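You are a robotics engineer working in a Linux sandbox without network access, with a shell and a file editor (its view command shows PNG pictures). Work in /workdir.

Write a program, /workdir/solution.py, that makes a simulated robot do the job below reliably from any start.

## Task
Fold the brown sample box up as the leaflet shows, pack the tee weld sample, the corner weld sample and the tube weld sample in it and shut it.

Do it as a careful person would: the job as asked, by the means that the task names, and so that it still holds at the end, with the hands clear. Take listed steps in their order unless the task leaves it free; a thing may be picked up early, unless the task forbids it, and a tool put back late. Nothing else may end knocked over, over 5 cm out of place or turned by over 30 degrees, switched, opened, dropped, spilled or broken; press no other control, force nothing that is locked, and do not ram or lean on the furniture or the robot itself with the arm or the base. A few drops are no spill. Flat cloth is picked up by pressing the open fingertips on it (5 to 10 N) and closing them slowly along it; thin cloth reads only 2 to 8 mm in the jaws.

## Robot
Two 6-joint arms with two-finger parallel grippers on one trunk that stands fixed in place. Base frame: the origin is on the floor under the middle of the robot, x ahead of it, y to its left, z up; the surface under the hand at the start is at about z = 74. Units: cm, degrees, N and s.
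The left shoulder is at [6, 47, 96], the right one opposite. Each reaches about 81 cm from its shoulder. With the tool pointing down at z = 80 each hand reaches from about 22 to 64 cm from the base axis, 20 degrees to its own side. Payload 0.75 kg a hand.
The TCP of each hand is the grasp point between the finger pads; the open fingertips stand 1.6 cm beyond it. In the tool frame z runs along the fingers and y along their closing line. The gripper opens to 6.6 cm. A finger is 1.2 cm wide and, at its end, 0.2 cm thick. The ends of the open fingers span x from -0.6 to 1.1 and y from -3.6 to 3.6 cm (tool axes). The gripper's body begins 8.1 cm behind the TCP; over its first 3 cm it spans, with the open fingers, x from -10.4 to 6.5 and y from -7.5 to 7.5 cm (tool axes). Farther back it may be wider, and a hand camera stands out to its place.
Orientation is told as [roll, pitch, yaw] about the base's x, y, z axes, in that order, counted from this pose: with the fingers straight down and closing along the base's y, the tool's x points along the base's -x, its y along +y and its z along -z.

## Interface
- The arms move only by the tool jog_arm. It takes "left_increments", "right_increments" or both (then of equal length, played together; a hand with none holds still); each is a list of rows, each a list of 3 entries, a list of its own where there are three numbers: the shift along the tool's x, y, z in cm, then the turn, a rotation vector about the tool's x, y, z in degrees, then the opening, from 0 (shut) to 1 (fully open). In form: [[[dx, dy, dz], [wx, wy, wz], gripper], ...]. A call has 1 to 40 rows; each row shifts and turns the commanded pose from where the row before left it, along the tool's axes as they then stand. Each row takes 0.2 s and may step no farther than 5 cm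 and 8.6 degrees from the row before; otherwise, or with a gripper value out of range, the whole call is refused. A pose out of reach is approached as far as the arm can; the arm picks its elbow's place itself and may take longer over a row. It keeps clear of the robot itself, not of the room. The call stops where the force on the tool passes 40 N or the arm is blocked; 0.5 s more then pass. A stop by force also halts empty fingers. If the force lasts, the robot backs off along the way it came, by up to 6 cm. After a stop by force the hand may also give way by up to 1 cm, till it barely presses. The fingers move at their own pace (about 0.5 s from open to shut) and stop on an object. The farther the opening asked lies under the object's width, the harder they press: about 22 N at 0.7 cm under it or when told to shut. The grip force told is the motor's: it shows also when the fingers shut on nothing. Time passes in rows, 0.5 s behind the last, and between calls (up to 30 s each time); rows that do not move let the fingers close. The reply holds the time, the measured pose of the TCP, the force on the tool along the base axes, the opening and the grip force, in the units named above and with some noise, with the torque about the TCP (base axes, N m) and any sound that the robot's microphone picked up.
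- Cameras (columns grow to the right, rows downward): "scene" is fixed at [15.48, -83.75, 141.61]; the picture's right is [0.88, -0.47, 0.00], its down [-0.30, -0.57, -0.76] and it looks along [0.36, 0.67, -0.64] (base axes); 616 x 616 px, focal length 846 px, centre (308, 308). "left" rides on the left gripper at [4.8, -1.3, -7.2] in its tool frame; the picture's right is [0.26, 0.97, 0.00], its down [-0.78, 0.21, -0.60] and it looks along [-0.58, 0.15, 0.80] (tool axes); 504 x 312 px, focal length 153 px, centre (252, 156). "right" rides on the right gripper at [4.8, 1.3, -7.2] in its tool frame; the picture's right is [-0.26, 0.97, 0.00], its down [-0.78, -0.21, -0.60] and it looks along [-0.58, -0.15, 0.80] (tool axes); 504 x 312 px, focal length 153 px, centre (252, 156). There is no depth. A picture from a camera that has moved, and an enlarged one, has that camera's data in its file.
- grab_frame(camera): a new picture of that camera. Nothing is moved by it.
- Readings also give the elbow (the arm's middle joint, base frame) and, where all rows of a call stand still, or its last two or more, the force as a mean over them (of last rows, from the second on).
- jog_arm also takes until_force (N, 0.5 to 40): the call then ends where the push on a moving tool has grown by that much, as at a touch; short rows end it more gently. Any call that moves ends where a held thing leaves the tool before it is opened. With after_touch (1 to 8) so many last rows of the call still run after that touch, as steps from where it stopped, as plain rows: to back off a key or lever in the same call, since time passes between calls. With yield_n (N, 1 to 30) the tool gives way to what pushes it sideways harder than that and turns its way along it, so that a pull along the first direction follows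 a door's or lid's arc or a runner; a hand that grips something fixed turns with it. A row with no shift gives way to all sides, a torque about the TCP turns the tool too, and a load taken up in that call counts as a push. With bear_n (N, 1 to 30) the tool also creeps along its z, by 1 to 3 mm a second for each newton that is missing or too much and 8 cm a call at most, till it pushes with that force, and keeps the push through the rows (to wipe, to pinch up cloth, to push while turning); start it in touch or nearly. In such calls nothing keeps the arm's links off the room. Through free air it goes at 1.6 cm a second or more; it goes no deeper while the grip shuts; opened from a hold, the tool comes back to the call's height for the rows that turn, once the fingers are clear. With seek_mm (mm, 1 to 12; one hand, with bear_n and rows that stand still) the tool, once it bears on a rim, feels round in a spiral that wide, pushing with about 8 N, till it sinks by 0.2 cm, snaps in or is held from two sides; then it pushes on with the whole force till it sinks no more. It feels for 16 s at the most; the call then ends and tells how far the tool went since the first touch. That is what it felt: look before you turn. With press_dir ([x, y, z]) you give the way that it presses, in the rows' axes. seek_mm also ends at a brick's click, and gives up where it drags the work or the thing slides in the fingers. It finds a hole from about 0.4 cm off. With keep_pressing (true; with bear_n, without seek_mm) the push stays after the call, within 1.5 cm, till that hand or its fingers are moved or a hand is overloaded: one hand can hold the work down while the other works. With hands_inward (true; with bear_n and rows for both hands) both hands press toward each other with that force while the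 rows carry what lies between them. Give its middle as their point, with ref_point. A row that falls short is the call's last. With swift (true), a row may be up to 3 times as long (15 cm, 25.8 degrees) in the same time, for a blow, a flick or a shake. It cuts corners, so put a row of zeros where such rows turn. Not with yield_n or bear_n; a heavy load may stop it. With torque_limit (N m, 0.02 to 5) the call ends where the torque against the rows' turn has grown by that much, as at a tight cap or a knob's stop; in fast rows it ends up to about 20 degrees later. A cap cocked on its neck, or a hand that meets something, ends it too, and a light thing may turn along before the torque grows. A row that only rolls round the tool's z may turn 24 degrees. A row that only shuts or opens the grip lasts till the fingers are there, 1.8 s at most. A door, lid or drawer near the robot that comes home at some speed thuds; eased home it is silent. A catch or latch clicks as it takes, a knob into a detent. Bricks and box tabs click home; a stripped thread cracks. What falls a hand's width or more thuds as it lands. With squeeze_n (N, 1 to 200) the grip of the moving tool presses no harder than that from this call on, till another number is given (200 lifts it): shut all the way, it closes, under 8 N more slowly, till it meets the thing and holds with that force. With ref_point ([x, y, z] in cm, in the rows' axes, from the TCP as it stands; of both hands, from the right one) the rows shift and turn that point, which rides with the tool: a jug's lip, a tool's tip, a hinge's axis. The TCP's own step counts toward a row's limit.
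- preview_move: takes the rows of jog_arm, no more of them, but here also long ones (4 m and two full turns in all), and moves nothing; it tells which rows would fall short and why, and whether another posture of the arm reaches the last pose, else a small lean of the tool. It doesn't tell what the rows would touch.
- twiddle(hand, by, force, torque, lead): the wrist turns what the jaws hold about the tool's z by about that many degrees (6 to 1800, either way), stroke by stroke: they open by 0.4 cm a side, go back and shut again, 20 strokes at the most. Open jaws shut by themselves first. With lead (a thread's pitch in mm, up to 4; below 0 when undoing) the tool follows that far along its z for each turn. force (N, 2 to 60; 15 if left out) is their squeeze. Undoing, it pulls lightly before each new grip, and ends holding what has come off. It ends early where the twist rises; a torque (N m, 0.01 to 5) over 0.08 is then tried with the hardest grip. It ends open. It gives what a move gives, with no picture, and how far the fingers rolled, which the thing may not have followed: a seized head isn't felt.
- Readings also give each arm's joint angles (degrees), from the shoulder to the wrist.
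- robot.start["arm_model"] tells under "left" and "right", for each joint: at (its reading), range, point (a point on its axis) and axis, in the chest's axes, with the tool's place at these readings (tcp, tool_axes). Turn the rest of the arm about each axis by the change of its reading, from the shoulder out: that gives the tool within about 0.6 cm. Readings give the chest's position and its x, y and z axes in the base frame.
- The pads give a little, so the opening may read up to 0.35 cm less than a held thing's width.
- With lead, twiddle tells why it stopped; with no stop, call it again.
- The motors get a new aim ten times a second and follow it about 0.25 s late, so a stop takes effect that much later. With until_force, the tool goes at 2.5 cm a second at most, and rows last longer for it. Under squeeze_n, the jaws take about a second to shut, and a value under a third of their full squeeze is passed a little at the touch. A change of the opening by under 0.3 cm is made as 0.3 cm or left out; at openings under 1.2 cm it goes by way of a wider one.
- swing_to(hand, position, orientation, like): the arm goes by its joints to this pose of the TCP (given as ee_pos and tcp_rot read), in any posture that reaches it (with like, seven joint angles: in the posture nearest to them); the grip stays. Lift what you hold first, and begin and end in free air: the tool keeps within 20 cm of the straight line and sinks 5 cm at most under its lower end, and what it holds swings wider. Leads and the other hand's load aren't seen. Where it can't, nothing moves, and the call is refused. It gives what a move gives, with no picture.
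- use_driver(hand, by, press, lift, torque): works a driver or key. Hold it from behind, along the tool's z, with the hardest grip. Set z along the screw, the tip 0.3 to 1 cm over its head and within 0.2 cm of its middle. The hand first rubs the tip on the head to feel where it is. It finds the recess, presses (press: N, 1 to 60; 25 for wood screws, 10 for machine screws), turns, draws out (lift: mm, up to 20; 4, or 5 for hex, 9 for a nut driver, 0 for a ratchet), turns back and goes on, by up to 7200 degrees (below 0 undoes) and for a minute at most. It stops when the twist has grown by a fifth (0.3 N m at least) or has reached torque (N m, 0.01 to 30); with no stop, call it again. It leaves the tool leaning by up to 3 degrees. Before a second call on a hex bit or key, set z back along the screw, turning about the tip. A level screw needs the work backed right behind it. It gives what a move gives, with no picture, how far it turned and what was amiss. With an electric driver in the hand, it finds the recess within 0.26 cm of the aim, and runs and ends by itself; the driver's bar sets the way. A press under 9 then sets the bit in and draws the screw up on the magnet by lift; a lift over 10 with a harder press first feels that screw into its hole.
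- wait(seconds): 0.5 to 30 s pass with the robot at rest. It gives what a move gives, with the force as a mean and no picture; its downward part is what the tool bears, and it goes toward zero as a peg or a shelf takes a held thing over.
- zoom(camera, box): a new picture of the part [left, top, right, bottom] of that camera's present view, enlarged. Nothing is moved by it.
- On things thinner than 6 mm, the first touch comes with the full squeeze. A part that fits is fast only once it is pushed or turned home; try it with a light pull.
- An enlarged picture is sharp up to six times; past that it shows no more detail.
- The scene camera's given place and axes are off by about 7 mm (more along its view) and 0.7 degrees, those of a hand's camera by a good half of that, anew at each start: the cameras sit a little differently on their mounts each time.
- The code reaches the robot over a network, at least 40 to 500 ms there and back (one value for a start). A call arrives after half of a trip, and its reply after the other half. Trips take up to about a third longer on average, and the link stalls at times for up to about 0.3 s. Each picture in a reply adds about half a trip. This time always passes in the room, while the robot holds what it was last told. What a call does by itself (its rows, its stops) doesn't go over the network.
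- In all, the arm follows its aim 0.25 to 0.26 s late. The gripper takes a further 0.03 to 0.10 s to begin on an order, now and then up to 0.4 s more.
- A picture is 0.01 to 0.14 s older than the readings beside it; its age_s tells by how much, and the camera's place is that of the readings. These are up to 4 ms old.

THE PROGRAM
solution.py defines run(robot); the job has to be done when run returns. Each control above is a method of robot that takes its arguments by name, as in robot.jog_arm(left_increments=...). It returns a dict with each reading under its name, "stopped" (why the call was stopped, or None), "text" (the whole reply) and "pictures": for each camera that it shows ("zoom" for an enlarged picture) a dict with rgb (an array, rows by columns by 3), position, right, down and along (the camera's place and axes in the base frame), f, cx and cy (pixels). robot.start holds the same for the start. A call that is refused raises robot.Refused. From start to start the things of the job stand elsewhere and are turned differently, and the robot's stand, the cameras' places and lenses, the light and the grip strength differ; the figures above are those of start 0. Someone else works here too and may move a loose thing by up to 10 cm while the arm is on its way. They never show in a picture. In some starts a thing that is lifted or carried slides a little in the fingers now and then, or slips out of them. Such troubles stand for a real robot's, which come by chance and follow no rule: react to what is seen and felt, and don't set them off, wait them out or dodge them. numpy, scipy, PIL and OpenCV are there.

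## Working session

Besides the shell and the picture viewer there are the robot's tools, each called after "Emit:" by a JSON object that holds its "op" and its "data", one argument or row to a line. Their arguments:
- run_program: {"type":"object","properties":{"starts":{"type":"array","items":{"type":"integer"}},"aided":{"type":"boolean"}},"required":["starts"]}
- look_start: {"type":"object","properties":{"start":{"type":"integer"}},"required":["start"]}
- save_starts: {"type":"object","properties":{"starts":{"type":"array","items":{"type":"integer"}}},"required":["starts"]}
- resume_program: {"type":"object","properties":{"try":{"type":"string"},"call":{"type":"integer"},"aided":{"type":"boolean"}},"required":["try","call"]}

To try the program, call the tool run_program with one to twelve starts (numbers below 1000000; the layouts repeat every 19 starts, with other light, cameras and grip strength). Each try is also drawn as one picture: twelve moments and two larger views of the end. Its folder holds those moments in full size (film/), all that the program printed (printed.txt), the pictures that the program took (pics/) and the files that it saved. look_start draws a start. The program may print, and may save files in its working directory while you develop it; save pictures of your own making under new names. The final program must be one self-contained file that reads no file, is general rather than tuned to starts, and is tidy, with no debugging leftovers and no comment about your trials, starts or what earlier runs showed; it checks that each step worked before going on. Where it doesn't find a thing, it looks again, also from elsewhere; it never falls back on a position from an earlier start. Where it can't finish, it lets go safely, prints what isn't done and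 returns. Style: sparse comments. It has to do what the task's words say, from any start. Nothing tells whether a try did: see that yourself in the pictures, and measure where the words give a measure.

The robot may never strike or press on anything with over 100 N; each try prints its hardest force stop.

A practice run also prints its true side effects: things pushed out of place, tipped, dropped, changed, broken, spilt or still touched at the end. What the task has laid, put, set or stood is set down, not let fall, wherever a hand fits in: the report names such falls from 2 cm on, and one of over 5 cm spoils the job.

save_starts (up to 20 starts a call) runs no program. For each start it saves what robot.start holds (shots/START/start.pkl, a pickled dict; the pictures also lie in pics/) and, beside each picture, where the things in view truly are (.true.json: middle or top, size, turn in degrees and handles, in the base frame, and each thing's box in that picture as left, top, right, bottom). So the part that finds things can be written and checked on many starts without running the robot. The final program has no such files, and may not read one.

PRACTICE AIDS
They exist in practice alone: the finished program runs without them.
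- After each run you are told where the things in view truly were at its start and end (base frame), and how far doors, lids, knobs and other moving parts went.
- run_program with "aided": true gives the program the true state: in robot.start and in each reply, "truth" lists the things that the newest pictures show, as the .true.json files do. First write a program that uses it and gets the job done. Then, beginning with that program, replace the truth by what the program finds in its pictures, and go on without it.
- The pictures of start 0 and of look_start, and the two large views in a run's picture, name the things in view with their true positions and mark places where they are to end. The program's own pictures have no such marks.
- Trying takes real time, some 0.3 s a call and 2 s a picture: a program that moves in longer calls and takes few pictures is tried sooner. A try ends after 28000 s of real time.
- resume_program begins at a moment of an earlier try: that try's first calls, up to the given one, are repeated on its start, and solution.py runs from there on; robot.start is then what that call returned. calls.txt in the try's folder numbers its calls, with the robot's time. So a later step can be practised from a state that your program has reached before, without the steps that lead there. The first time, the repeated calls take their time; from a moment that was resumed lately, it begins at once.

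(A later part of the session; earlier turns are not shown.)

```bash
cd /workdir; cat src/a_math.py src/b_arm.py src/c_box.py
```

```text
import re
from functools import partial
from itertools import product

import numpy as np
import cv2
from scipy.ndimage import map_coordinates
from scipy.optimize import least_squares
from scipy.spatial import ConvexHull, KDTree
from scipy.spatial.transform import Rotation

HANDS = ('left', 'right')
UP = np.array([0., 0., 1.])


def vec(*a):
    return np.array(a, float)


def unit(v):
    v = np.asarray(v, float)
    return v / np.linalg.norm(v)


def sin(deg):
    return np.sin(np.radians(deg))


def cos(deg):
    return np.cos(np.radians(deg))


def turn(deg):
    return cv2.Rodrigues(np.radians(np.asarray(deg, float)))[0]


def turn_of(R):
    return np.degrees(Rotation.from_matrix(R).as_rotvec())


def wrap(deg):
    return (deg + 180) % 360 - 180


def about(axis, deg):
    i, j, c, s = (axis + 1) % 3, (axis + 2) % 3, cos(deg), sin(deg)
    R = np.zeros(np.shape(deg) + (3, 3))
    R[..., axis, axis], R[..., i, i], R[..., j, j], R[..., j, i], R[..., i, j] = 1, c, c, s, -s
    return R


rx, ry, rz = (partial(about, axis) for axis in range(3))


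def bearing(deg):
    return vec(cos(deg), sin(deg), 0)


def length(v):
    return np.linalg.norm(v, axis=-1)


def gap_to(others, points):
    """How far points lie from the nearest of others, seen from above."""
    return KDTree(others[:, :2]).query(points[..., :2])[0]


def axes(z, y):
    z = unit(z)
    y = unit(y - z * np.dot(y, z))
    return np.stack([np.cross(y, z), y, z], 1)


class Trouble(Exception):
    pass


class Cramped(Trouble):
    """The hands cannot carry out a plan with the box where it stands."""

    def __init__(self, *plan):
        super().__init__('the hands cannot get at the box')
        self.plan = plan


# ---------------------------------------------------------------- arms

DOWN = np.diag([-1., 1., -1.])
UPPER, UPPER_BEND, FORE, WRIST = 30.59, 11.23, 30.0, 19.98
TIP = vec(0.45, 0, 1.61)
SPAN = 6.6
FRICTION = vec(0.28, 0.7, 0.55, 0.1, 0.13, 0.24)
STIFFNESS = vec(43, 265, 227, 10, 37, 10.4)
LIMITS = np.array([[-170, 170], [-100, 68], [25, 174], [-170, 170], [12, 123], [-171, 171]])
FINGER_BALLS = np.array([(0, 0, -1.2, 0.8), (0, 0.2, -3.2, 1.5), (-0.2, 0.6, -6.2, 2.5)])
HAND_BALLS = np.r_[FINGER_BALLS, FINGER_BALLS * [1, -1, 1, 1],
                   [(-0.45, 0, -11.7, 3.8), (-0.45, 4.8, -11.7, 3.3), (-0.45, -4.8, -11.7, 3.3), (4.5, 0, -9.4, 2.0),
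                    (-8.7, 0, -13.2, 3.2), (-4.5, 0, -15, 2.5), (-0.45, 0, -17, 3.6), (-0.45, 0, -21.6, 3.6)]]
JAW_SHIFTS = np.outer(np.repeat([1, -1, 0], [3, 3, 8]), (0, SPAN / 2, 0))


class Arm:
    """Kinematics and state of one arm. Poses are those of the middle of the fingertips."""

    def __init__(self, name, reading):
        self.name = name
        self.side = 1 if name == 'left' else -1
        self.shoulder = np.add(reading['chest position'], reading['arm_model'][name]['point'][1])
        self.offset, self.mount, self.drift = np.zeros((3, 6))
        self.read(reading)
        picture, (p, R) = reading['pictures'][name], self.told
        self.camera = ((picture['position'] - p) @ R - TIP, R.T @ np.stack([picture[k] for k in ('right', 'down', 'along')], 1))
        self.grip = min(1., self.gap / SPAN)
        self.resume()

    def read(self, r):
        a, s = r[self.name + '_joint angles'], -self.side
        rough = vec(s * a[0], a[1], a[3], s * a[4], a[5], s * a[6])
        R = Rotation.from_euler('xyz', r[self.name + '_tcp_rot'], degrees=True).as_matrix() @ DOWN
        self.told = (vec(*r[self.name + '_ee_pos']), R)
        fine = self.ik(self.told[0] + R @ TIP, R, rough)
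        self.q = fine if fine is not None and np.abs(fine - rough).max() < 0.4 else rough
        self.gap = r[self.name + '_finger_gap']
        self.force = vec(*r[self.name + '_wrist_force'])

    def chain(self, q):
        q = np.moveaxis(q, -1, 0)
        A = rz(q[0])
        elbow = self.shoulder + (A @ ry(q[1] + UPPER_BEND))[..., 2] * UPPER
        F = A @ ry(q[1] + q[2] - 90)
        return elbow, elbow + F[..., 0] * FORE, F @ rx(q[3]) @ ry(q[4]) @ rx(q[5]) @ ry(90)

    def fk(self, q):
        _, wrist, R = self.chain(q)
        return wrist + R @ (TIP + [0, 0, WRIST]), R

    def pose(self):
        return self.fk(self.q + self.offset)

    def solve(self, p, R):
        """The joint angles for poses, with the wrist bent the usual way; NaN where out of reach."""
        d = p - R @ (TIP + [0, 0, WRIST]) - self.shoulder
        far = np.where((length(d) > 8) & (length(d) < UPPER + FORE - 0.002), length(d), np.nan)
        waist = np.degrees(np.arctan2(d[..., 1], d[..., 0]))
        upper = np.degrees(np.arctan2(length(d[..., :2]), d[..., 2]) - np.arccos((UPPER**2 + far**2 - FORE**2) / (2 * UPPER * far)))
        bend = 180 - np.degrees(np.arccos((UPPER**2 + FORE**2 - far**2) / (2 * UPPER * FORE)))
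        M = (rz(waist) @ ry(upper + bend - 90)).swapaxes(-1, -2) @ R @ ry(-90)
        wrist = np.arctan2(M[..., 1, 0], -M[..., 2, 0]), np.arccos(M[..., 0, 0].clip(-1, 1)), np.arctan2(M[..., 0, 1], M[..., 0, 2])
        return np.stack([waist, upper - UPPER_BEND, bend + UPPER_BEND, *np.degrees(wrist)], -1)

    def ik(self, p, R, near):
        """The joint angles for a pose that lie nearest to the given ones, or None."""
        q = self.solve(p, R)
        options = [near + wrap(o - near) for o in (q, q * [1, 1, 1, 1, -1, 1] + [0, 0, 0, 180, 0, 180])]
        return None if np.isnan(q).any() else min(options, key=lambda o: np.abs(o - near).sum())

    def ease(self, q):
        """How many degrees postures stay away from the joints' ends and from a stretched arm or wrist."""
        return np.nan_to_num(np.minimum(q - LIMITS[:, 0], LIMITS[:, 1] - q).min(-1), nan=-99)

    def balls(self, q, grip):
        elbow, wrist, R = (a[..., None, :] if i < 2 else a for i, a in enumerate(self.chain(q)))
        hand = HAND_BALLS[:, :3] + np.multiply.outer(grip, JAW_SHIFTS) + TIP + [0, 0, WRIST]
        centres = np.concatenate([wrist + hand @ R.swapaxes(-1, -2), wrist + (elbow - wrist) * vec(0.25, 0.5, 0.75, 1)[:, None]], -2)
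        return np.concatenate([centres, np.ones_like(centres[..., :1]) * np.r_[HAND_BALLS[:, 3], [4.5] * 4][:, None]], -1)

    def commanded(self, q, push):
        bend = self.give(q, push) * (length(push) > 4)[..., None] if push.any() else 0
        return q - self.offset + bend + [0, -1, -0.5, 0, 0, 0]

    def bodies(self, q, grip, push=np.zeros(3)):
        """The arm's balls where it truly is, and where its command puts it for the robot's own guard."""
        return np.stack([self.balls(q, grip), self.balls(self.commanded(q, push), grip)], -3)

    def give(self, q, push):
        """How far the joints yield when the fingertips push with this force."""
        tips = self.fk(q[..., None, :] + 0.01 * np.eye(7, 6))[0]
        levers = (tips[..., :6, :] - tips[..., 6:, :]) / np.radians(0.01) / 100
        return np.degrees((levers * push[..., None, :]).sum(-1) / STIFFNESS)

    def trail(self, q):
        """How far the command has to lead the joints, for their weight and for their friction on the present heading."""
        elbow, wrist, R = self.chain(q)
        load = (1.5 * (elbow - self.shoulder) + wrist - elbow + 5 * R[:, 2]) @ rz(q[0])[:, 0] / 40 - 1.37
        sag = vec(0, -1.15 - 0.7 * load, -0.45, np.cross(R[:, 2], UP) @ (wrist - elbow) / 21, 0, 0)
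        return sag + self.drift + (FRICTION + vec(0, 0.5 * load, 0, 0, 0, 0)) * self.heading

    def orders(self, path, gently=False):
        """The poses to command for a path, with the joints' sag, friction and give made up for."""
        q, out = self.q, []
        for p, R, grip, push in path:
            want = self.ik(p, R, q + self.offset)
            bend = self.give(want, push) if push.any() else np.zeros(6)
            want = want - self.offset
            drive = want - q + (bend - self.bend) * (np.abs(want - q) < 0.03) * ((FRICTION < 0.3) | (np.linalg.norm(push) > 8))
            swing = 0.25 if gently else 2
            self.heading = np.clip(self.heading + np.clip(drive / 0.06, -swing, swing), -1, 1)
            q, self.bend, self.push, self.goal, self.grip = want, bend, push, (p, R), grip
            P, Q = self.fk(q + bend + self.trail(q))
            out.append((P - Q @ TIP, Q, grip))
        return out

    def rows(self, orders):
        out = []
        for P, Q, grip in orders:
            p, R = self.cmd
            out.append([(R.T @ (P - p)).tolist(), turn_of(R.T @ Q).tolist(), float(grip)])
            self.cmd = (P, Q)
        return out

    def resume(self):
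        self.cmd, self.goal, self.heading = self.told, self.pose(), np.zeros(6)
        self.push, self.bend = np.zeros(3), np.zeros(6)

    def lag(self):
        q = self.ik(self.cmd[0] + self.cmd[1] @ TIP, self.cmd[1], self.q)
        return np.zeros(6) if q is None else q - self.q

    def learn_sag(self, before):
        moved = (np.abs(self.q - before) > 1.0) & (np.abs(self.heading) > 0.99)
        self.drift = self.drift + 0.4 * moved * np.clip(self.lag() - self.trail(self.q), -1, 1)


class Rig:
    def __init__(self, robot):
        self.robot = robot
        self.arms = {h: Arm(h, robot.start) for h in HANDS}
        self.reply, self.heard, self.carrying, self.adrift = robot.start, '', None, False

    def __getitem__(self, hand):
        return self.arms[hand]

    def take(self, reply):
        self.reply = reply
        self.heard += ' '.join(re.findall(r'heard:(.*)', reply['text']))
        for arm in self.arms.values():
            arm.read(reply)

    def move(self, ways, step=1.5, spin=6., free=False, rest=0, **options):
        """Moves the hands together through their waypoints (p, R, opening, push); None keeps a value."""
        last = {h: (*self[h].goal, self[h].grip, self[h].push) for h in ways}
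        paths = {h: [] for h in ways}
        for k in range(max(map(len, ways.values()))):
            ends, n = {}, 1
            for h, way in ways.items():
                point = tuple(way[k]) if k < len(way) else ()
                ends[h] = [old if new is None else new for old, new in zip(last[h], (point + (None,) * 4))]
                n = max(n, int(np.ceil(max(np.linalg.norm(ends[h][0] - last[h][0]) / step,
                                           np.linalg.norm(turn_of(last[h][1].T @ ends[h][1])) / spin,
                                           np.linalg.norm(ends[h][3] - last[h][3]) / 3))))
            for h, (P, Q, G, F) in ends.items():
                p, R, g, f = last[h]
                w = turn_of(R.T @ Q)
                paths[h] += [(p + (P - p) * t, R @ turn(w * t), g + (G - g) * t, f + (F - f) * t)
                             for t in np.arange(1, n + 1) / n]
                last[h] = (P, Q, G, F)
        return self.play({h: path + path[-1:] * rest for h, path in paths.items()}, free, **options)

    def play(self, paths, free=False, gently=False, **options):
        before = {h: self[h].q for h in paths}
        if any(np.isnan(self[h].solve(*map(np.array, list(zip(*path))[:2]))).any() for h, path in paths.items()):
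            raise Trouble('a hand cannot reach that far')
        orders = {h: self[h].orders(path, gently) for h, path in paths.items()}
        while any(orders.values()):
            standing = {h: (*self[h].cmd, self[h].grip) for h in HANDS}
            try:
                self.take(self.robot.jog_arm(**{h + '_increments': self[h].rows(todo[:40]) for h, todo in orders.items()}, **options))
            except self.robot.Refused as refusal:
                for h in HANDS:
                    self[h].cmd, self[h].goal = standing[h][:2], self[h].pose()
                raise Trouble('a move was refused: %s' % refusal)
            stop = self.reply['stopped']
            if stop and 'left the tool' in stop and not self.carrying:
                orders = self.catch_up(orders, standing, int(re.search(r'row (\d+)', stop).group(1)) - 1)
            elif stop or 'out of reach' in self.reply['text']:
                for arm in self.arms.values():
                    arm.resume()
                self.adrift = not stop
                raise Trouble('a hand was stopped: %s' % (stop or 'out of reach'))
            else:
                orders = {h: todo[40:] for h, todo in orders.items()}
        for h in paths if free else ():
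            self[h].learn_sag(before[h])

    def catch_up(self, orders, standing, done):
        """The orders left after a stop, which has set both commands to the measured poses."""
        count = len(next(iter(orders.values()))) - done
        rest = {h: orders[h][done:] if h in orders else [standing[h]] * count for h in HANDS}
        for h, todo in rest.items():
            (p, R), (P, Q, grip) = self[h].told, todo[0]
            self[h].cmd = (p, R)
            todo[:0] = [(p + (P - p) * t, R @ turn(turn_of(R.T @ Q) * t), grip) for t in (0.25, 0.5, 0.75)]
        return rest

    def restate(self):
        """Gives the commanded poses anew, which are not known after a move has fallen short."""
        for h, arm in self.arms.items():
            turned = Rotation.from_matrix(arm.cmd[1] @ DOWN).as_euler('xyz', degrees=True)
            try:
                self.take(self.robot.swing_to(hand=h, position=arm.cmd[0].tolist(), orientation=turned.tolist(), like=list(self.reply[h + '_joint angles'])))
            except self.robot.Refused:
                return
        self.adrift = False

    def wait(self, seconds):
        self.take(self.robot.wait(seconds=seconds))


# ---------------------------------------------------------------- the box

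TABLE = 74.0
HALF_CARD = 0.15
SIDE_X, SIDE_END, EAR_Y, WALL_Y, HEIGHT = 9.15, 13.05, 5.32, 5.65, 3.91
TOP_Y, INNER_Y, INNER_END = 9.56, 10.24, 13.81
WING_X, WING_END, FLAP_Y, FLAP_END = 8.77, 11.83, 19.87, 22.9
MIDDLE = vec(0, 4, 0)


def mirrored(half):
    return half + [(-x, y) for x, y in half[::-1]]


def blank_panels():
    """Per panel: parent, direction away from its crease, the crease's distance, outline on the flat blank."""
    panels = {
        'base': (None, (0, -1), -WALL_Y, mirrored([(SIDE_X, -WALL_Y), (SIDE_X, WALL_Y)])),
        'front': ('base', (0, -1), WALL_Y, mirrored([(9.27, -TOP_Y), (9.27, -6.18), (SIDE_X, -WALL_Y)])),
        'top': ('front', (0, -1), TOP_Y, mirrored([(8.85, -INNER_Y), (8.85, -TOP_Y)])),
        'inner': ('top', (0, -1), INNER_Y, mirrored([(8.56, -INNER_END), (8.85, -INNER_Y)])),
        'back': (None, (0, 1), WALL_Y, mirrored([(SIDE_X, WALL_Y), (SIDE_X, TOP_Y)])),
        'lid': ('back', (0, 1), TOP_Y, mirrored([(WING_X, TOP_Y), (WING_X, FLAP_Y)])),
        'flap': ('lid', (0, 1), FLAP_Y, mirrored([(8.2, FLAP_Y), (7.08, FLAP_END)]))}
    for s in (1, -1):
        for name, parent, away, crease, outline in (
                ('side', 'base', (s, 0), SIDE_X, [(SIDE_X, -5.33), (SIDE_END, -5.33), (SIDE_END, 5.33), (SIDE_X, 5.33)]),
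                ('front ear', ('side', s), (0, -1), EAR_Y,
                 [(9.47, -10.27), (11.82, -10.27), (12.85, -8.28), (12.85, -EAR_Y), (9.47, -EAR_Y)]),
                ('back ear', ('side', s), (0, 1), EAR_Y, [(9.48, EAR_Y), (12.85, EAR_Y), (12.85, 7.95), (11.87, 9.9), (9.48, 9.9)]),
                ('tab', 'inner', None, 0, [(3.46, -14.11), (6.57, -14.11), (6.75, -INNER_END), (3.29, -INNER_END)]),
                ('wing', 'lid', (s, 0), WING_X, [(WING_X, 10.15), (9.35, 10.3), (9.97, 10.71), (10.61, 11.42), (11.23, 12.32),
                                                 (WING_END, 13.56), (WING_END, 17.94), (WING_X, 19.13)])):
            panels[name, s] = (parent, away, crease, [(s * x, y) for x, y in outline][::s])
    return panels


class Panel:
    def __init__(self, parent, away, crease, outline):
        self.parent, self.away = parent, away and vec(*away, 0)
        self.pivot = away and self.away * crease + UP * HALF_CARD
        self.corners = np.c_[outline, np.full(len(outline), HALF_CARD)]
        sides = np.roll(self.corners, -1, 0) - self.corners
        self.normals = np.array([unit(np.cross(d, UP)) for d in sides])
        counts = (np.linalg.norm(sides, axis=1) / 0.4).astype(int)
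        self.rim = np.array([a + d * (i + 0.5) / n for a, d, n in zip(self.corners, sides, counts) for i in range(n)])
        self.rim_normals = np.repeat(self.normals, counts, 0)
        middle = self.corners.mean(0)
        self.spots = np.r_[self.rim[::4], (self.rim[::10] + middle) / 2, [middle]]

    def holds(self, points):
        return (points @ self.normals.T < (self.corners * self.normals).sum(1)).all(-1)


PANELS = {name: Panel(*data) for name, data in blank_panels().items()}
CREASES = [name for name, panel in PANELS.items() if panel.away is not None]


class Box:
    """Place (x, y, yaw) and crease angles. Its own axes: X along the long side, Y towards the lid.
    The angles of the base and the back wall both count from the table, about the crease between them."""

    def __init__(self, place, angles=()):
        self.place = np.array(place, float)
        self.angles = {**dict.fromkeys(CREASES, 0.), **dict(angles)}
        self.origin, self.axes = vec(*self.place[:2], TABLE), rz(self.place[2])

    def bent(self, angles):
        return Box(self.place, {**self.angles, **angles})

    def world(self, p):
        return self.origin + np.asarray(p, float) @ self.axes.T

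    def spots(self):
        return np.concatenate([PANELS[name].spots @ R.T + t for name, (R, t) in self.frames().items()])

    def off(self, place):
        """How far the box is from a place, with three degrees counting as a centimetre."""
        return max(length(self.place[:2] - place[:2]), abs(wrap(self.place[2] - place[2])) / 3)

    def towards(self, place, share):
        """The box part of the way to a place, turning about the middle of the blank."""
        a, b = self.world(MIDDLE), Box(place).world(MIDDLE)
        return centred(a + (b - a) * share, self.place[2] + wrap(place[2] - self.place[2]) * share).bent(self.angles)

    def local(self, p):
        return (np.asarray(p, float) - self.origin) @ self.axes

    def frames(self):
        frames = {None: (self.axes, self.origin)}
        for name, panel in PANELS.items():
            R, t = frames[panel.parent]
            if self.angles.get(name):
                Q = turn(np.cross(panel.away, UP) * self.angles[name])
                R, t = R @ Q, t + R @ (panel.pivot - Q @ panel.pivot)
            frames[name] = (R, t)
        del frames[None]
        return frames


def centred(middle, yaw):
    return Box((*(middle - rz(yaw) @ MIDDLE)[:2], yaw))


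def card_depth(frames, eye, rays):
    """How far along each ray the nearest panel lies."""
    depth = np.full(len(rays), np.inf)
    for name, (R, t) in frames.items():
        o, d = (eye - t) @ R, rays @ R
        far = (HALF_CARD - o[2]) / np.where(np.abs(d[:, 2]) < 1e-6, 1e-6, d[:, 2])
        depth = np.where((far > 0) & (far < depth) & PANELS[name].holds(o + d * far[:, None]), far, depth)
    return depth
```

```bash
cd /workdir; cat src/d_sight.py
```

```text
# ---------------------------------------------------------------- pictures

FINGER_EDGES = [[(0.96, 3.27, 1.61), (1.52, 4.31, -1.)], [(0.96, 3.27, 1.61), (-0.06, 3.27, 1.61)],
                [(-0.06, 3.27, 1.61), (-0.96, 3.51, -1.)]]
TEAL = vec(-0.42, 0, 0.03)


def balanced(rgb):
    """A picture without its colour cast, which the table top gives away."""
    some = rgb[::3, ::3].reshape(-1, 3)
    some = some[some.sum(1) > 150] + 1.
    tints, usual = np.log(some / some[:, 1:2]), TEAL
    for spread in (0.2, 0.12):
        usual = np.median(np.r_[tints[length(tints - usual) < spread], [usual] * 100], 0)
    return (rgb * np.exp(TEAL - usual)).astype(np.float32)


def sample(image, uv, order=1):
    return map_coordinates(image, [uv[..., 1] - 0.5, uv[..., 0] - 0.5], order=order)


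class View:
    """A picture, sorted into card and table, with the pose that its camera is believed to have."""

    def __init__(self, picture, arm=None):
        self.f, self.centre, self.arm = picture['f'], vec(picture['cx'], picture['cy']), arm
        self.eye = vec(*picture['position'])
        self.axes = np.stack([picture['right'], picture['down'], picture['along']], 1)
        self.given = (self.eye, self.axes)
        if arm:
            p, R = arm.told
            self.q, self.gap = arm.q, arm.gap
            self.given = ((self.eye - p) @ R - TIP, R.T @ self.axes)
        self.rgb = balanced(picture['rgb'])
        r, g, b = cv2.split(cv2.GaussianBlur(self.rgb, (0, 0), 0.7))
        total = r + g + b + 1
        self.card = (r - b > 0.1 * total) & (r > g) & (g > b) & (r > 45)
        self.table = (g - r > 0.06 * total) & (b - r > 0.05 * total) & (total > 90)
        self.brown = self.card & (r - b > 0.15 * total)
        self.paper = (r >= b - 0.02 * total) & (r - b < 0.12 * total) & (total > 270)
        tints = (((g + b) / 2 - r) / total, self.table), ((r - b) / total, self.card)
        self.ground = np.max([tint / np.median(np.r_[tint[mask], [0.2] * 200]) * 2.5 - 0.9 for tint, mask in tints], 0).clip(0, 1).astype(np.float32)
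        self.kind = self.card.astype(np.float32) - self.table
        self.tone = self.rgb[..., 0] - 0.3 * self.rgb[..., 2]

    def pose(self, mount, offset=None):
        eye, axes_ = self.given[0] + mount[:3], turn(mount[3:]) @ self.given[1]
        if self.arm:
            p, R = self.arm.fk(self.q + offset)
            eye, axes_ = p + R @ eye, R @ axes_
        return eye, axes_

    def project(self, points, pose=None):
        eye, axes_ = pose or (self.eye, self.axes)
        d = (points - eye) @ axes_
        return self.centre + self.f * d[..., :2] / np.maximum(d[..., 2:], 0.01)

    def rays(self, uv):
        return np.c_[(uv - self.centre) / self.f, np.ones(len(uv))] @ self.axes.T

    def shows(self, uv, margin=0):
        return ((uv > margin) & (uv < vec(*self.card.shape[::-1]) - margin)).all(-1)

    def agreement(self, frames):
        """How many more pixels show card than table where the panels would be."""
        mask = np.zeros(self.kind.shape, np.uint8)
        for name, (R, t) in frames.items():
            corners = PANELS[name].corners @ R.T + t
            if ((corners - self.eye) @ self.axes[:, 2]).min() > 1:
                cv2.fillConvexPoly(mask, self.project(corners).astype(np.int32), 1)
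        return self.kind[mask > 0].sum()

    def outline(self, frames):
        """Rim points that should stand out against the table: panel index, flat point, pixel, outward normal and pixels per cm."""
        index, flat, here, beside, out, seen = [], [], [], [], [], []
        for i, (name, (R, t)) in enumerate(frames.items()):
            rim, normals = PANELS[name].rim, PANELS[name].rim_normals
            along = np.cross(UP, normals)
            away = np.cross(along, rim - (self.eye - t) @ R)
            away *= np.sign((away * normals).sum(1))[:, None]
            points = rim + np.outer(np.sign(away[:, 2]), UP * HALF_CARD)
            index += [i] * len(rim)
            flat.append(points)
            seen.append(points @ R.T + t - self.eye)
            for store, p in ((here, points), (beside, points + 0.01 * along), (out, points + 1e-3 * away)):
                store.append(self.project(p @ R.T + t))
        index, flat, uv = np.array(index), np.concatenate(flat), np.concatenate(here)
        n = (np.concatenate(beside) - uv)[:, ::-1] * [1, -1]
        n *= (np.sign((n * (np.concatenate(out) - uv)).sum(1)) / (np.linalg.norm(n, axis=1) + 1e-9))[:, None]
        seen = np.concatenate(seen)
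        keep = self.shows(uv, 4) & (seen[:, 2] < -0.15 * length(seen))
        for step in (0.5, 3.5):
            keep[keep] = np.isinf(card_depth(frames, self.eye, self.rays(uv[keep] + step * n[keep])))
        return index[keep], flat[keep], uv[keep], n[keep], self.f / (seen[keep] @ self.axes[:, 2])

    def edges(self, uv, n, reach):
        """The nearest step from card to table along each normal: how far off, and whether there is one."""
        s = np.arange(-reach - 3, reach + 3.1, 0.5)
        line = uv[:, None] + n[:, None] * s[:, None]
        kind, tone = sample(self.kind, line, 0), sample(self.tone, line)
        drop = np.maximum(tone[:, 5:-7] - tone[:, 7:-5], 0) * (kind[:, 1:-11] > 0) * (kind[:, 11:-1] < 0)
        s = s[6:-6]
        nearest = s[np.where(drop > 4, np.abs(s), np.inf).argmin(1)]
        drop = drop * (np.abs(s - nearest[:, None]) < 3.1)
        weight = np.maximum(drop - 0.6 * drop.max(1, initial=0)[:, None], 0)
        return weight @ s / (weight.sum(1) + 1e-9), drop.max(1, initial=0) > 4


def align(views, model, spread, reaches):
    """Fits model(x) -> (box, camera poses) to the outlines. Gives x, its covariance, and outline points matched and missed."""
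    x, spread = np.zeros(len(spread)), np.array(spread, float)
    for reach in reaches:
        box, poses = model(x)
        frames, pairs = box.frames(), []
        for view, pose in zip(views, poses):
            view.eye, view.axes = pose
            index, flat, uv, n, _ = view.outline(frames)
            off, found = view.edges(uv, n, reach)
            pairs.append((index[found], flat[found], (uv + n * off[:, None])[found], n[found]))
        scale = max(0.5, reach / 5)

        def misses(x):
            box, poses = model(x)
            R, t = map(np.array, zip(*box.frames().values()))
            return np.concatenate([((view.project(np.einsum('nij,nj->ni', R[index], flat) + t[index], pose) - uv) * n).sum(1)
                                   for view, pose, (index, flat, uv, n) in zip(views, poses, pairs)])

        for _ in range(3):
            miss = misses(x)
            weight = 1 / (scale**2 + miss**2) / 4
            J = np.array([misses(x + 1e-3 * e) - miss for e in np.eye(len(x))]).T * 1e3
            cover = np.linalg.inv(J.T * weight @ J + np.diag(spread**-2))
            x = x - cover @ (J.T * weight @ miss + x / spread**2)
    box, poses = model(x)
    frames, matched, missed = box.frames(), 0, 0
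    for view, pose in zip(views, poses):
        view.eye, view.axes = pose
        _, _, uv, n, scale = view.outline(frames)
        off, found = view.edges(uv, n, 2)
        step = n * np.maximum(3, 0.35 * scale)[:, None]
        matched += (found & (np.abs(off) < 1.2)).sum()
        missed += ((sample(view.kind, uv - step, 0) < 0) | (sample(view.kind, uv + step, 0) > 0)).sum()
    return x, cover, matched, missed


def place_camera(view, box, shift=2., twist=4., reaches=(40, 25, 15, 8, 4, 2, 2)):
    eye, axes_ = view.eye, view.axes
    return align([view], lambda x: (box, [(eye + x[:3], turn(x[3:]) @ axes_)]), [shift] * 3 + [twist] * 3, reaches)


def place_box(views, box, loose=(), shift=1., reaches=(16, 8, 4, 2, 2)):
    """The box as the views show it; loose tells how many degrees each uncertain crease may be off."""
    loose, poses = dict(loose), [(view.eye, view.axes) for view in views]

    def model(x):
        return Box(box.place + x[:3], {**box.angles, **{k: box.angles[k] + d for k, d in zip(loose, x[3:])}}), poses

    x, cover, matched, missed = align(views, model, [shift, shift, 4 * shift, *loose.values()], reaches)
    return model(x)[0], matched, missed


def likeliest(views, boxes):
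    """The box that covers the card best; the first one unless another is clearly better."""
    scores = np.array([sum(view.agreement(frames) for view in views) for frames in map(Box.frames, boxes)])
    changes = [sum(abs(a - boxes[0].angles[k]) for k, a in box.angles.items()) for box in boxes]
    return boxes[np.argmax(scores - 2 * np.array(changes))]


def search_box(views, box):
    for step, count, twist in ((3, 4, 15), (1, 2, 5)):
        shifts = step * np.arange(-count, count + 1)
        box = likeliest(views, [Box(box.place + d, box.angles) for d in product(shifts, shifts, twist * np.arange(-2, 3))])
    return box


GRID = np.stack(np.meshgrid(np.arange(0, 110, 0.5), np.arange(-75, 75, 0.5), [TABLE], indexing='ij'), -1)[:, :, 0]


def from_above(view, image, height=0.):
    return sample(image.astype(np.float32), view.project(GRID + UP * height))


def table_sides(views):
    """Unit normals and distances of the lines that bound the table, as far as it has been seen."""
    votes = []
    for view in views:
        tints = view.rgb / (view.rgb.sum(-1, keepdims=True) + 1)
        usual = np.median(np.r_[tints[view.table], [[0.2, 0.4, 0.4]]], 0)
        alike = view.table & (length(tints - usual) < 0.45 * length(usual - 1 / 3))
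        unlike = ~view.table & ~view.card & (view.rgb.sum(-1) > 200)
        near = length(GRID - view.eye) < 3.5 * (view.eye[2] - TABLE)
        votes.append([from_above(view, kind) * near for kind in (alike, unlike)])
    alike, unlike = np.sum(votes, 0)
    seen = cv2.morphologyEx(((alike > 1.5) & (alike > unlike)).astype(np.uint8), cv2.MORPH_OPEN, np.ones((5, 5)))
    _, labels, stats, _ = cv2.connectedComponentsWithStats(seen)
    return ConvexHull(GRID[(seen > 0) & (stats[labels, cv2.CC_STAT_AREA] > 400)][:, :2]).equations


def blank_guesses(views):
    """The likeliest place of the flat blank, and the likeliest with the lid the other way."""
    seen = sum(from_above(view, view.kind) for view in views)
    seen = np.pad(np.clip(seen, -1, 1), 54)
    cells = np.stack(np.meshgrid(*[np.arange(-54, 55) / 2] * 2, [0.], indexing='ij'), -1)[:, :, 0]
    guesses = []
    for yaw in range(0, 360, 4):
        shape = sum(panel.holds(cells @ rz(yaw)) for panel in PANELS.values()).clip(0, 1).astype(np.float32)
        score = cv2.matchTemplate(seen, 2 * shape - cv2.dilate(shape, np.ones((11, 11))), cv2.TM_CCORR)
        guesses.append((score.max(), *GRID[np.unravel_index(score.argmax(), score.shape)][:2], wrap(yaw)))
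    best = max(guesses)
    return [Box(g[1:]) for g in (best, max(g for g in guesses if abs(wrap(g[3] - best[3])) > 120))]


def find_leaflet(views):
    """Balls that cover the leaflet's board, known by its two large drawings and its foot on the table."""
    across = np.arange(-20.5, 21, 0.5)
    drawn = (np.abs(across + 9.7) < 5) | (np.abs(across - 10.4) < 5)
    rows = [('table', 0, -1.2, across), ('paper', 0, 0.9, across), ('brown', 4, 2.3, across[drawn]), ('paper', 4, 2.3, across[~drawn])]
    maps = [np.pad(np.max([from_above(v, getattr(v, kind), z) for v in views], 0), 44) for kind, z, _, _ in rows]
    best = (0.,)
    for yaw in range(-180, 1, 3):
        score = 1
        for seen, (_, _, back, line) in zip(maps, rows):
            cells = np.round(2 * np.c_[line, np.full(len(line), back)] @ rz(yaw)[:2, :2].T).astype(int) + 44
            kernel = np.zeros((89, 89), np.float32)
            kernel[tuple(cells.T)] = 1
            score = score * cv2.matchTemplate(seen, kernel / kernel.sum(), cv2.TM_CCORR)
        best = max(best, (score.max(), *GRID[np.unravel_index(score.argmax(), score.shape)], yaw))
    note('leaflet', np.round(best, 2))
    if best[0] < 0.15:
        return np.zeros((0, 4))
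    face = np.array([(a, 0.5 * b + 2, 0.866 * b - 1) for a in np.linspace(-19, 19, 11) for b in np.linspace(1, 28, 8)])
    return np.c_[vec(*best[1:4]) + face @ rz(best[4]).T, np.full(len(face), 3.3)]


SAMPLES = {'tee': (3, 2, 0), 'corner': (3, 1.6, 1.45), 'tube': (2, 2, 0)}


def sample_parts(name):
    """The corners of a sample's plate and of its upright part."""
    a, b, y = SAMPLES[name]
    upright = rz(np.arange(0, 360, 20))[..., 0] * 1.3 if name == 'tube' else np.array(list(product((-a, a), (y - 0.15, y + 0.15), [0])))
    return np.array(list(product((-a, a), (-b, b), (0, 0.3)))), np.r_[upright, upright + 2 * UP]


def sample_pattern(eye, name, yaw):
    """Weights, a millimetre apart on the table, that reward table or card round the sample's shape and punish them within."""
    shape = np.zeros((121, 121), np.uint8)
    for part, value in zip(sample_parts(name), (3, 1)):
        corners = part @ rz(-yaw)
        flat = (eye + (corners - eye) * eye[2] / (eye[2] - corners[:, 2:]))[:, 1::-1]
        cv2.fillConvexPoly(shape, cv2.convexHull(np.round(160 * (flat + 6)).astype(np.int32)), value, shift=4)
    within = cv2.erode(shape, np.ones((3, 3))).astype(np.float32)
    around = (cv2.dilate(shape, np.ones((9, 9))) > 0) & (shape == 0)
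    return (around / around.sum() - 2 * within / within.sum()).astype(np.float32)


def fit_sample(views, name, spot):
    """How well a sample matches the views near a spot, near 1 at best, and its place."""
    place, cells = vec(*spot[:2], 0), np.moveaxis(np.mgrid[-80:81, -80:81, :1][..., 0], 0, -1) / 10
    for twists in (np.arange(0, {'tee': 180, 'corner': 360, 'tube': 90}[name], 10), np.arange(-8, 9, 2)):
        origin = vec(*place[:2], TABLE)
        patches = [sample(view.ground, view.project(origin + cells)) for view in views]
        match = np.mean([[cv2.matchTemplate(patch, sample_pattern(view.eye - origin, name, place[2] + twist), cv2.TM_CCORR)
                          for twist in twists] for view, patch in zip(views, patches)], 0)
        k, i, j = np.unravel_index(match.argmax(), match.shape)
        place = place + (i / 10 - 2, j / 10 - 2, twists[k])
    return match.max(), name, place


def find_samples(views, box, allowed, known):
    """The places of the samples that the views show, within the allowed cells of the grid."""
    radius = length(np.mgrid[-10:11, -10:11].T / 2)
    disc, ring = ((k / k.sum()).astype(np.float32) for k in (radius < 1.6, (radius > 4) & (radius < 5)))
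    maps = [from_above(view, view.ground, 0.5) for view in views]
    hints = np.array([(1 - cv2.filter2D(m, -1, disc))**3 * cv2.filter2D(m, -1, ring) for m in maps])
    hint, found, frames = np.sort(hints, 0)[-3:].mean(0) * allowed, {}, box.frames()
    for _ in range(7):
        cell = np.unravel_index(hint.argmax(), hint.shape)
        if hint[cell] < 0.1:
            break
        spot = GRID[cell] + UP
        hint[length(GRID - GRID[cell]) < 3.5] = 0
        clear = [(h, v) for h, v in zip(hints[:, cell[0], cell[1]], views)
                 if v.shows(v.project(spot), 12) and card_depth(frames, v.eye, (spot - v.eye)[None])[0] > 1]
        chosen = [v for _, v in sorted(clear, key=lambda c: -c[0] * c[1].f / length(spot - c[1].eye))[:4]]
        if chosen:
            fits = [fit_sample(chosen, name, spot[:2]) for name in SAMPLES]
            match, name, place = max(fits, key=lambda f: f[0] + 0.1 * (f[1] in known and length(known[f[1]][:2] - spot[:2]) < 2.5))
            if match > 0.42: note('   sample?', spot[:2], len(chosen), name, place, vec(*[f[0] for f in fits]))
            if match > found.get(name, (0.5,))[0]:
                found[name] = (match, place)
    return {name: place for name, (_, place) in found.items()}


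def finger_edges(views):
    """Points on the edges of the open fingers: where they are on the hand, their pixels and normals."""
    view = views[0]
    image = np.median([v.rgb[..., 1] for v in views], 0)
    ends = np.array([np.multiply(edge, [1, s, 1]) - TIP for s in (1, -1) for edge in FINGER_EDGES])
    points = ends[:, :1] + np.linspace(0.2, 0.7, 8)[:, None] * (ends[:, 1:] - ends[:, :1])
    inside = np.repeat([[(0.35, 3.6 * s, 0.3) - TIP] for s in (1, -1)], 3, 0)
    best = None
    for rise in np.arange(-1.2, 1.3, 0.2):
        pose = (view.given[0] + view.given[1][:, 2] * rise, view.given[1])
        uv = view.project(points, pose)
        n = np.array([unit(line[-1] - line[0])[::-1] * [1, -1] for line in uv])[:, None]
        n = n * np.sign(((uv - view.project(inside, pose)) * n).sum(-1))[..., None]
        shifts = np.stack(np.meshgrid(*[np.arange(-26, 27.)] * 2), -1).reshape(-1, 1, 1, 2)
        score = (sample(image, uv + shifts + 1.5 * n) - sample(image, uv + shifts - 1.5 * n)).clip(-40, 40).mean((1, 2))
        if best is None or score.max() > best[0]:
            best = (score.max(), uv + shifts[score.argmax()], n)
    _, uv, n = best
    s = np.arange(-3, 3.1, 0.25)
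    line = sample(image, uv[..., None, :] + n[..., None, :] * s[:, None])
    rise = line[..., 4:] - line[..., :-4]
    weight = np.maximum(rise - 0.6 * rise.max(-1, keepdims=True), 1e-9)
    return points, uv + n * (weight @ s[2:-2] / weight.sum(-1))[..., None], n


def calibrate(arms, sightings, boxes):
    """Joint offsets, camera mounts and the blank's places from (view, covariance, index of the place) sightings."""
    fingers = {h: finger_edges([v for v, _, _ in sightings if v.arm is arms[h] and v.gap > 6.4]) for h in HANDS}
    first = {h: next(v for v, _, _ in sightings if v.arm is arms[h]) for h in HANDS}
    noise = np.diag([0.08] * 3 + [0.2] * 3)**2
    whiten = [np.linalg.cholesky(np.linalg.inv(cover + noise)).T for _, cover, _ in sightings]
    spread = np.tile([2.5] * 6 + [0.5] * 3 + [0.4] * 3, 2)

    def misses(x):
        own = dict(zip(HANDS, x[:24].reshape(2, 2, 6)))
        out = [x[:24] / spread]
        for (view, _, k), W in zip(sightings, whiten):
            box, (offset, mount) = Box(boxes[k].place + x[24 + 3 * k:27 + 3 * k]), own[view.arm.name]
            eye, axes_ = view.pose(mount, offset)
            out.append(W @ np.r_[boxes[k].world(box.local(eye)) - view.eye, turn_of(boxes[k].axes @ box.axes.T @ axes_ @ view.axes.T)])
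        for h, (points, uv, n) in fingers.items():
            view, mount = first[h], own[h][1]
            out.append(((view.project(points, (view.given[0] + mount[:3], turn(mount[3:]) @ view.given[1])) - uv) * n).sum(-1).ravel() / 2)
        return np.concatenate(out)

    fit = least_squares(misses, np.zeros(24 + 3 * len(boxes)), loss='soft_l1', f_scale=1.5)
    for h, (offset, mount) in zip(HANDS, fit.x[:24].reshape(2, 2, 6)):
        arms[h].offset, arms[h].mount = offset, mount
    note('calibrated', fit.cost, 'of', len(fit.fun), fit.x)
    return [Box(box.place + d) for box, d in zip(boxes, fit.x[24:].reshape(-1, 3))]
```

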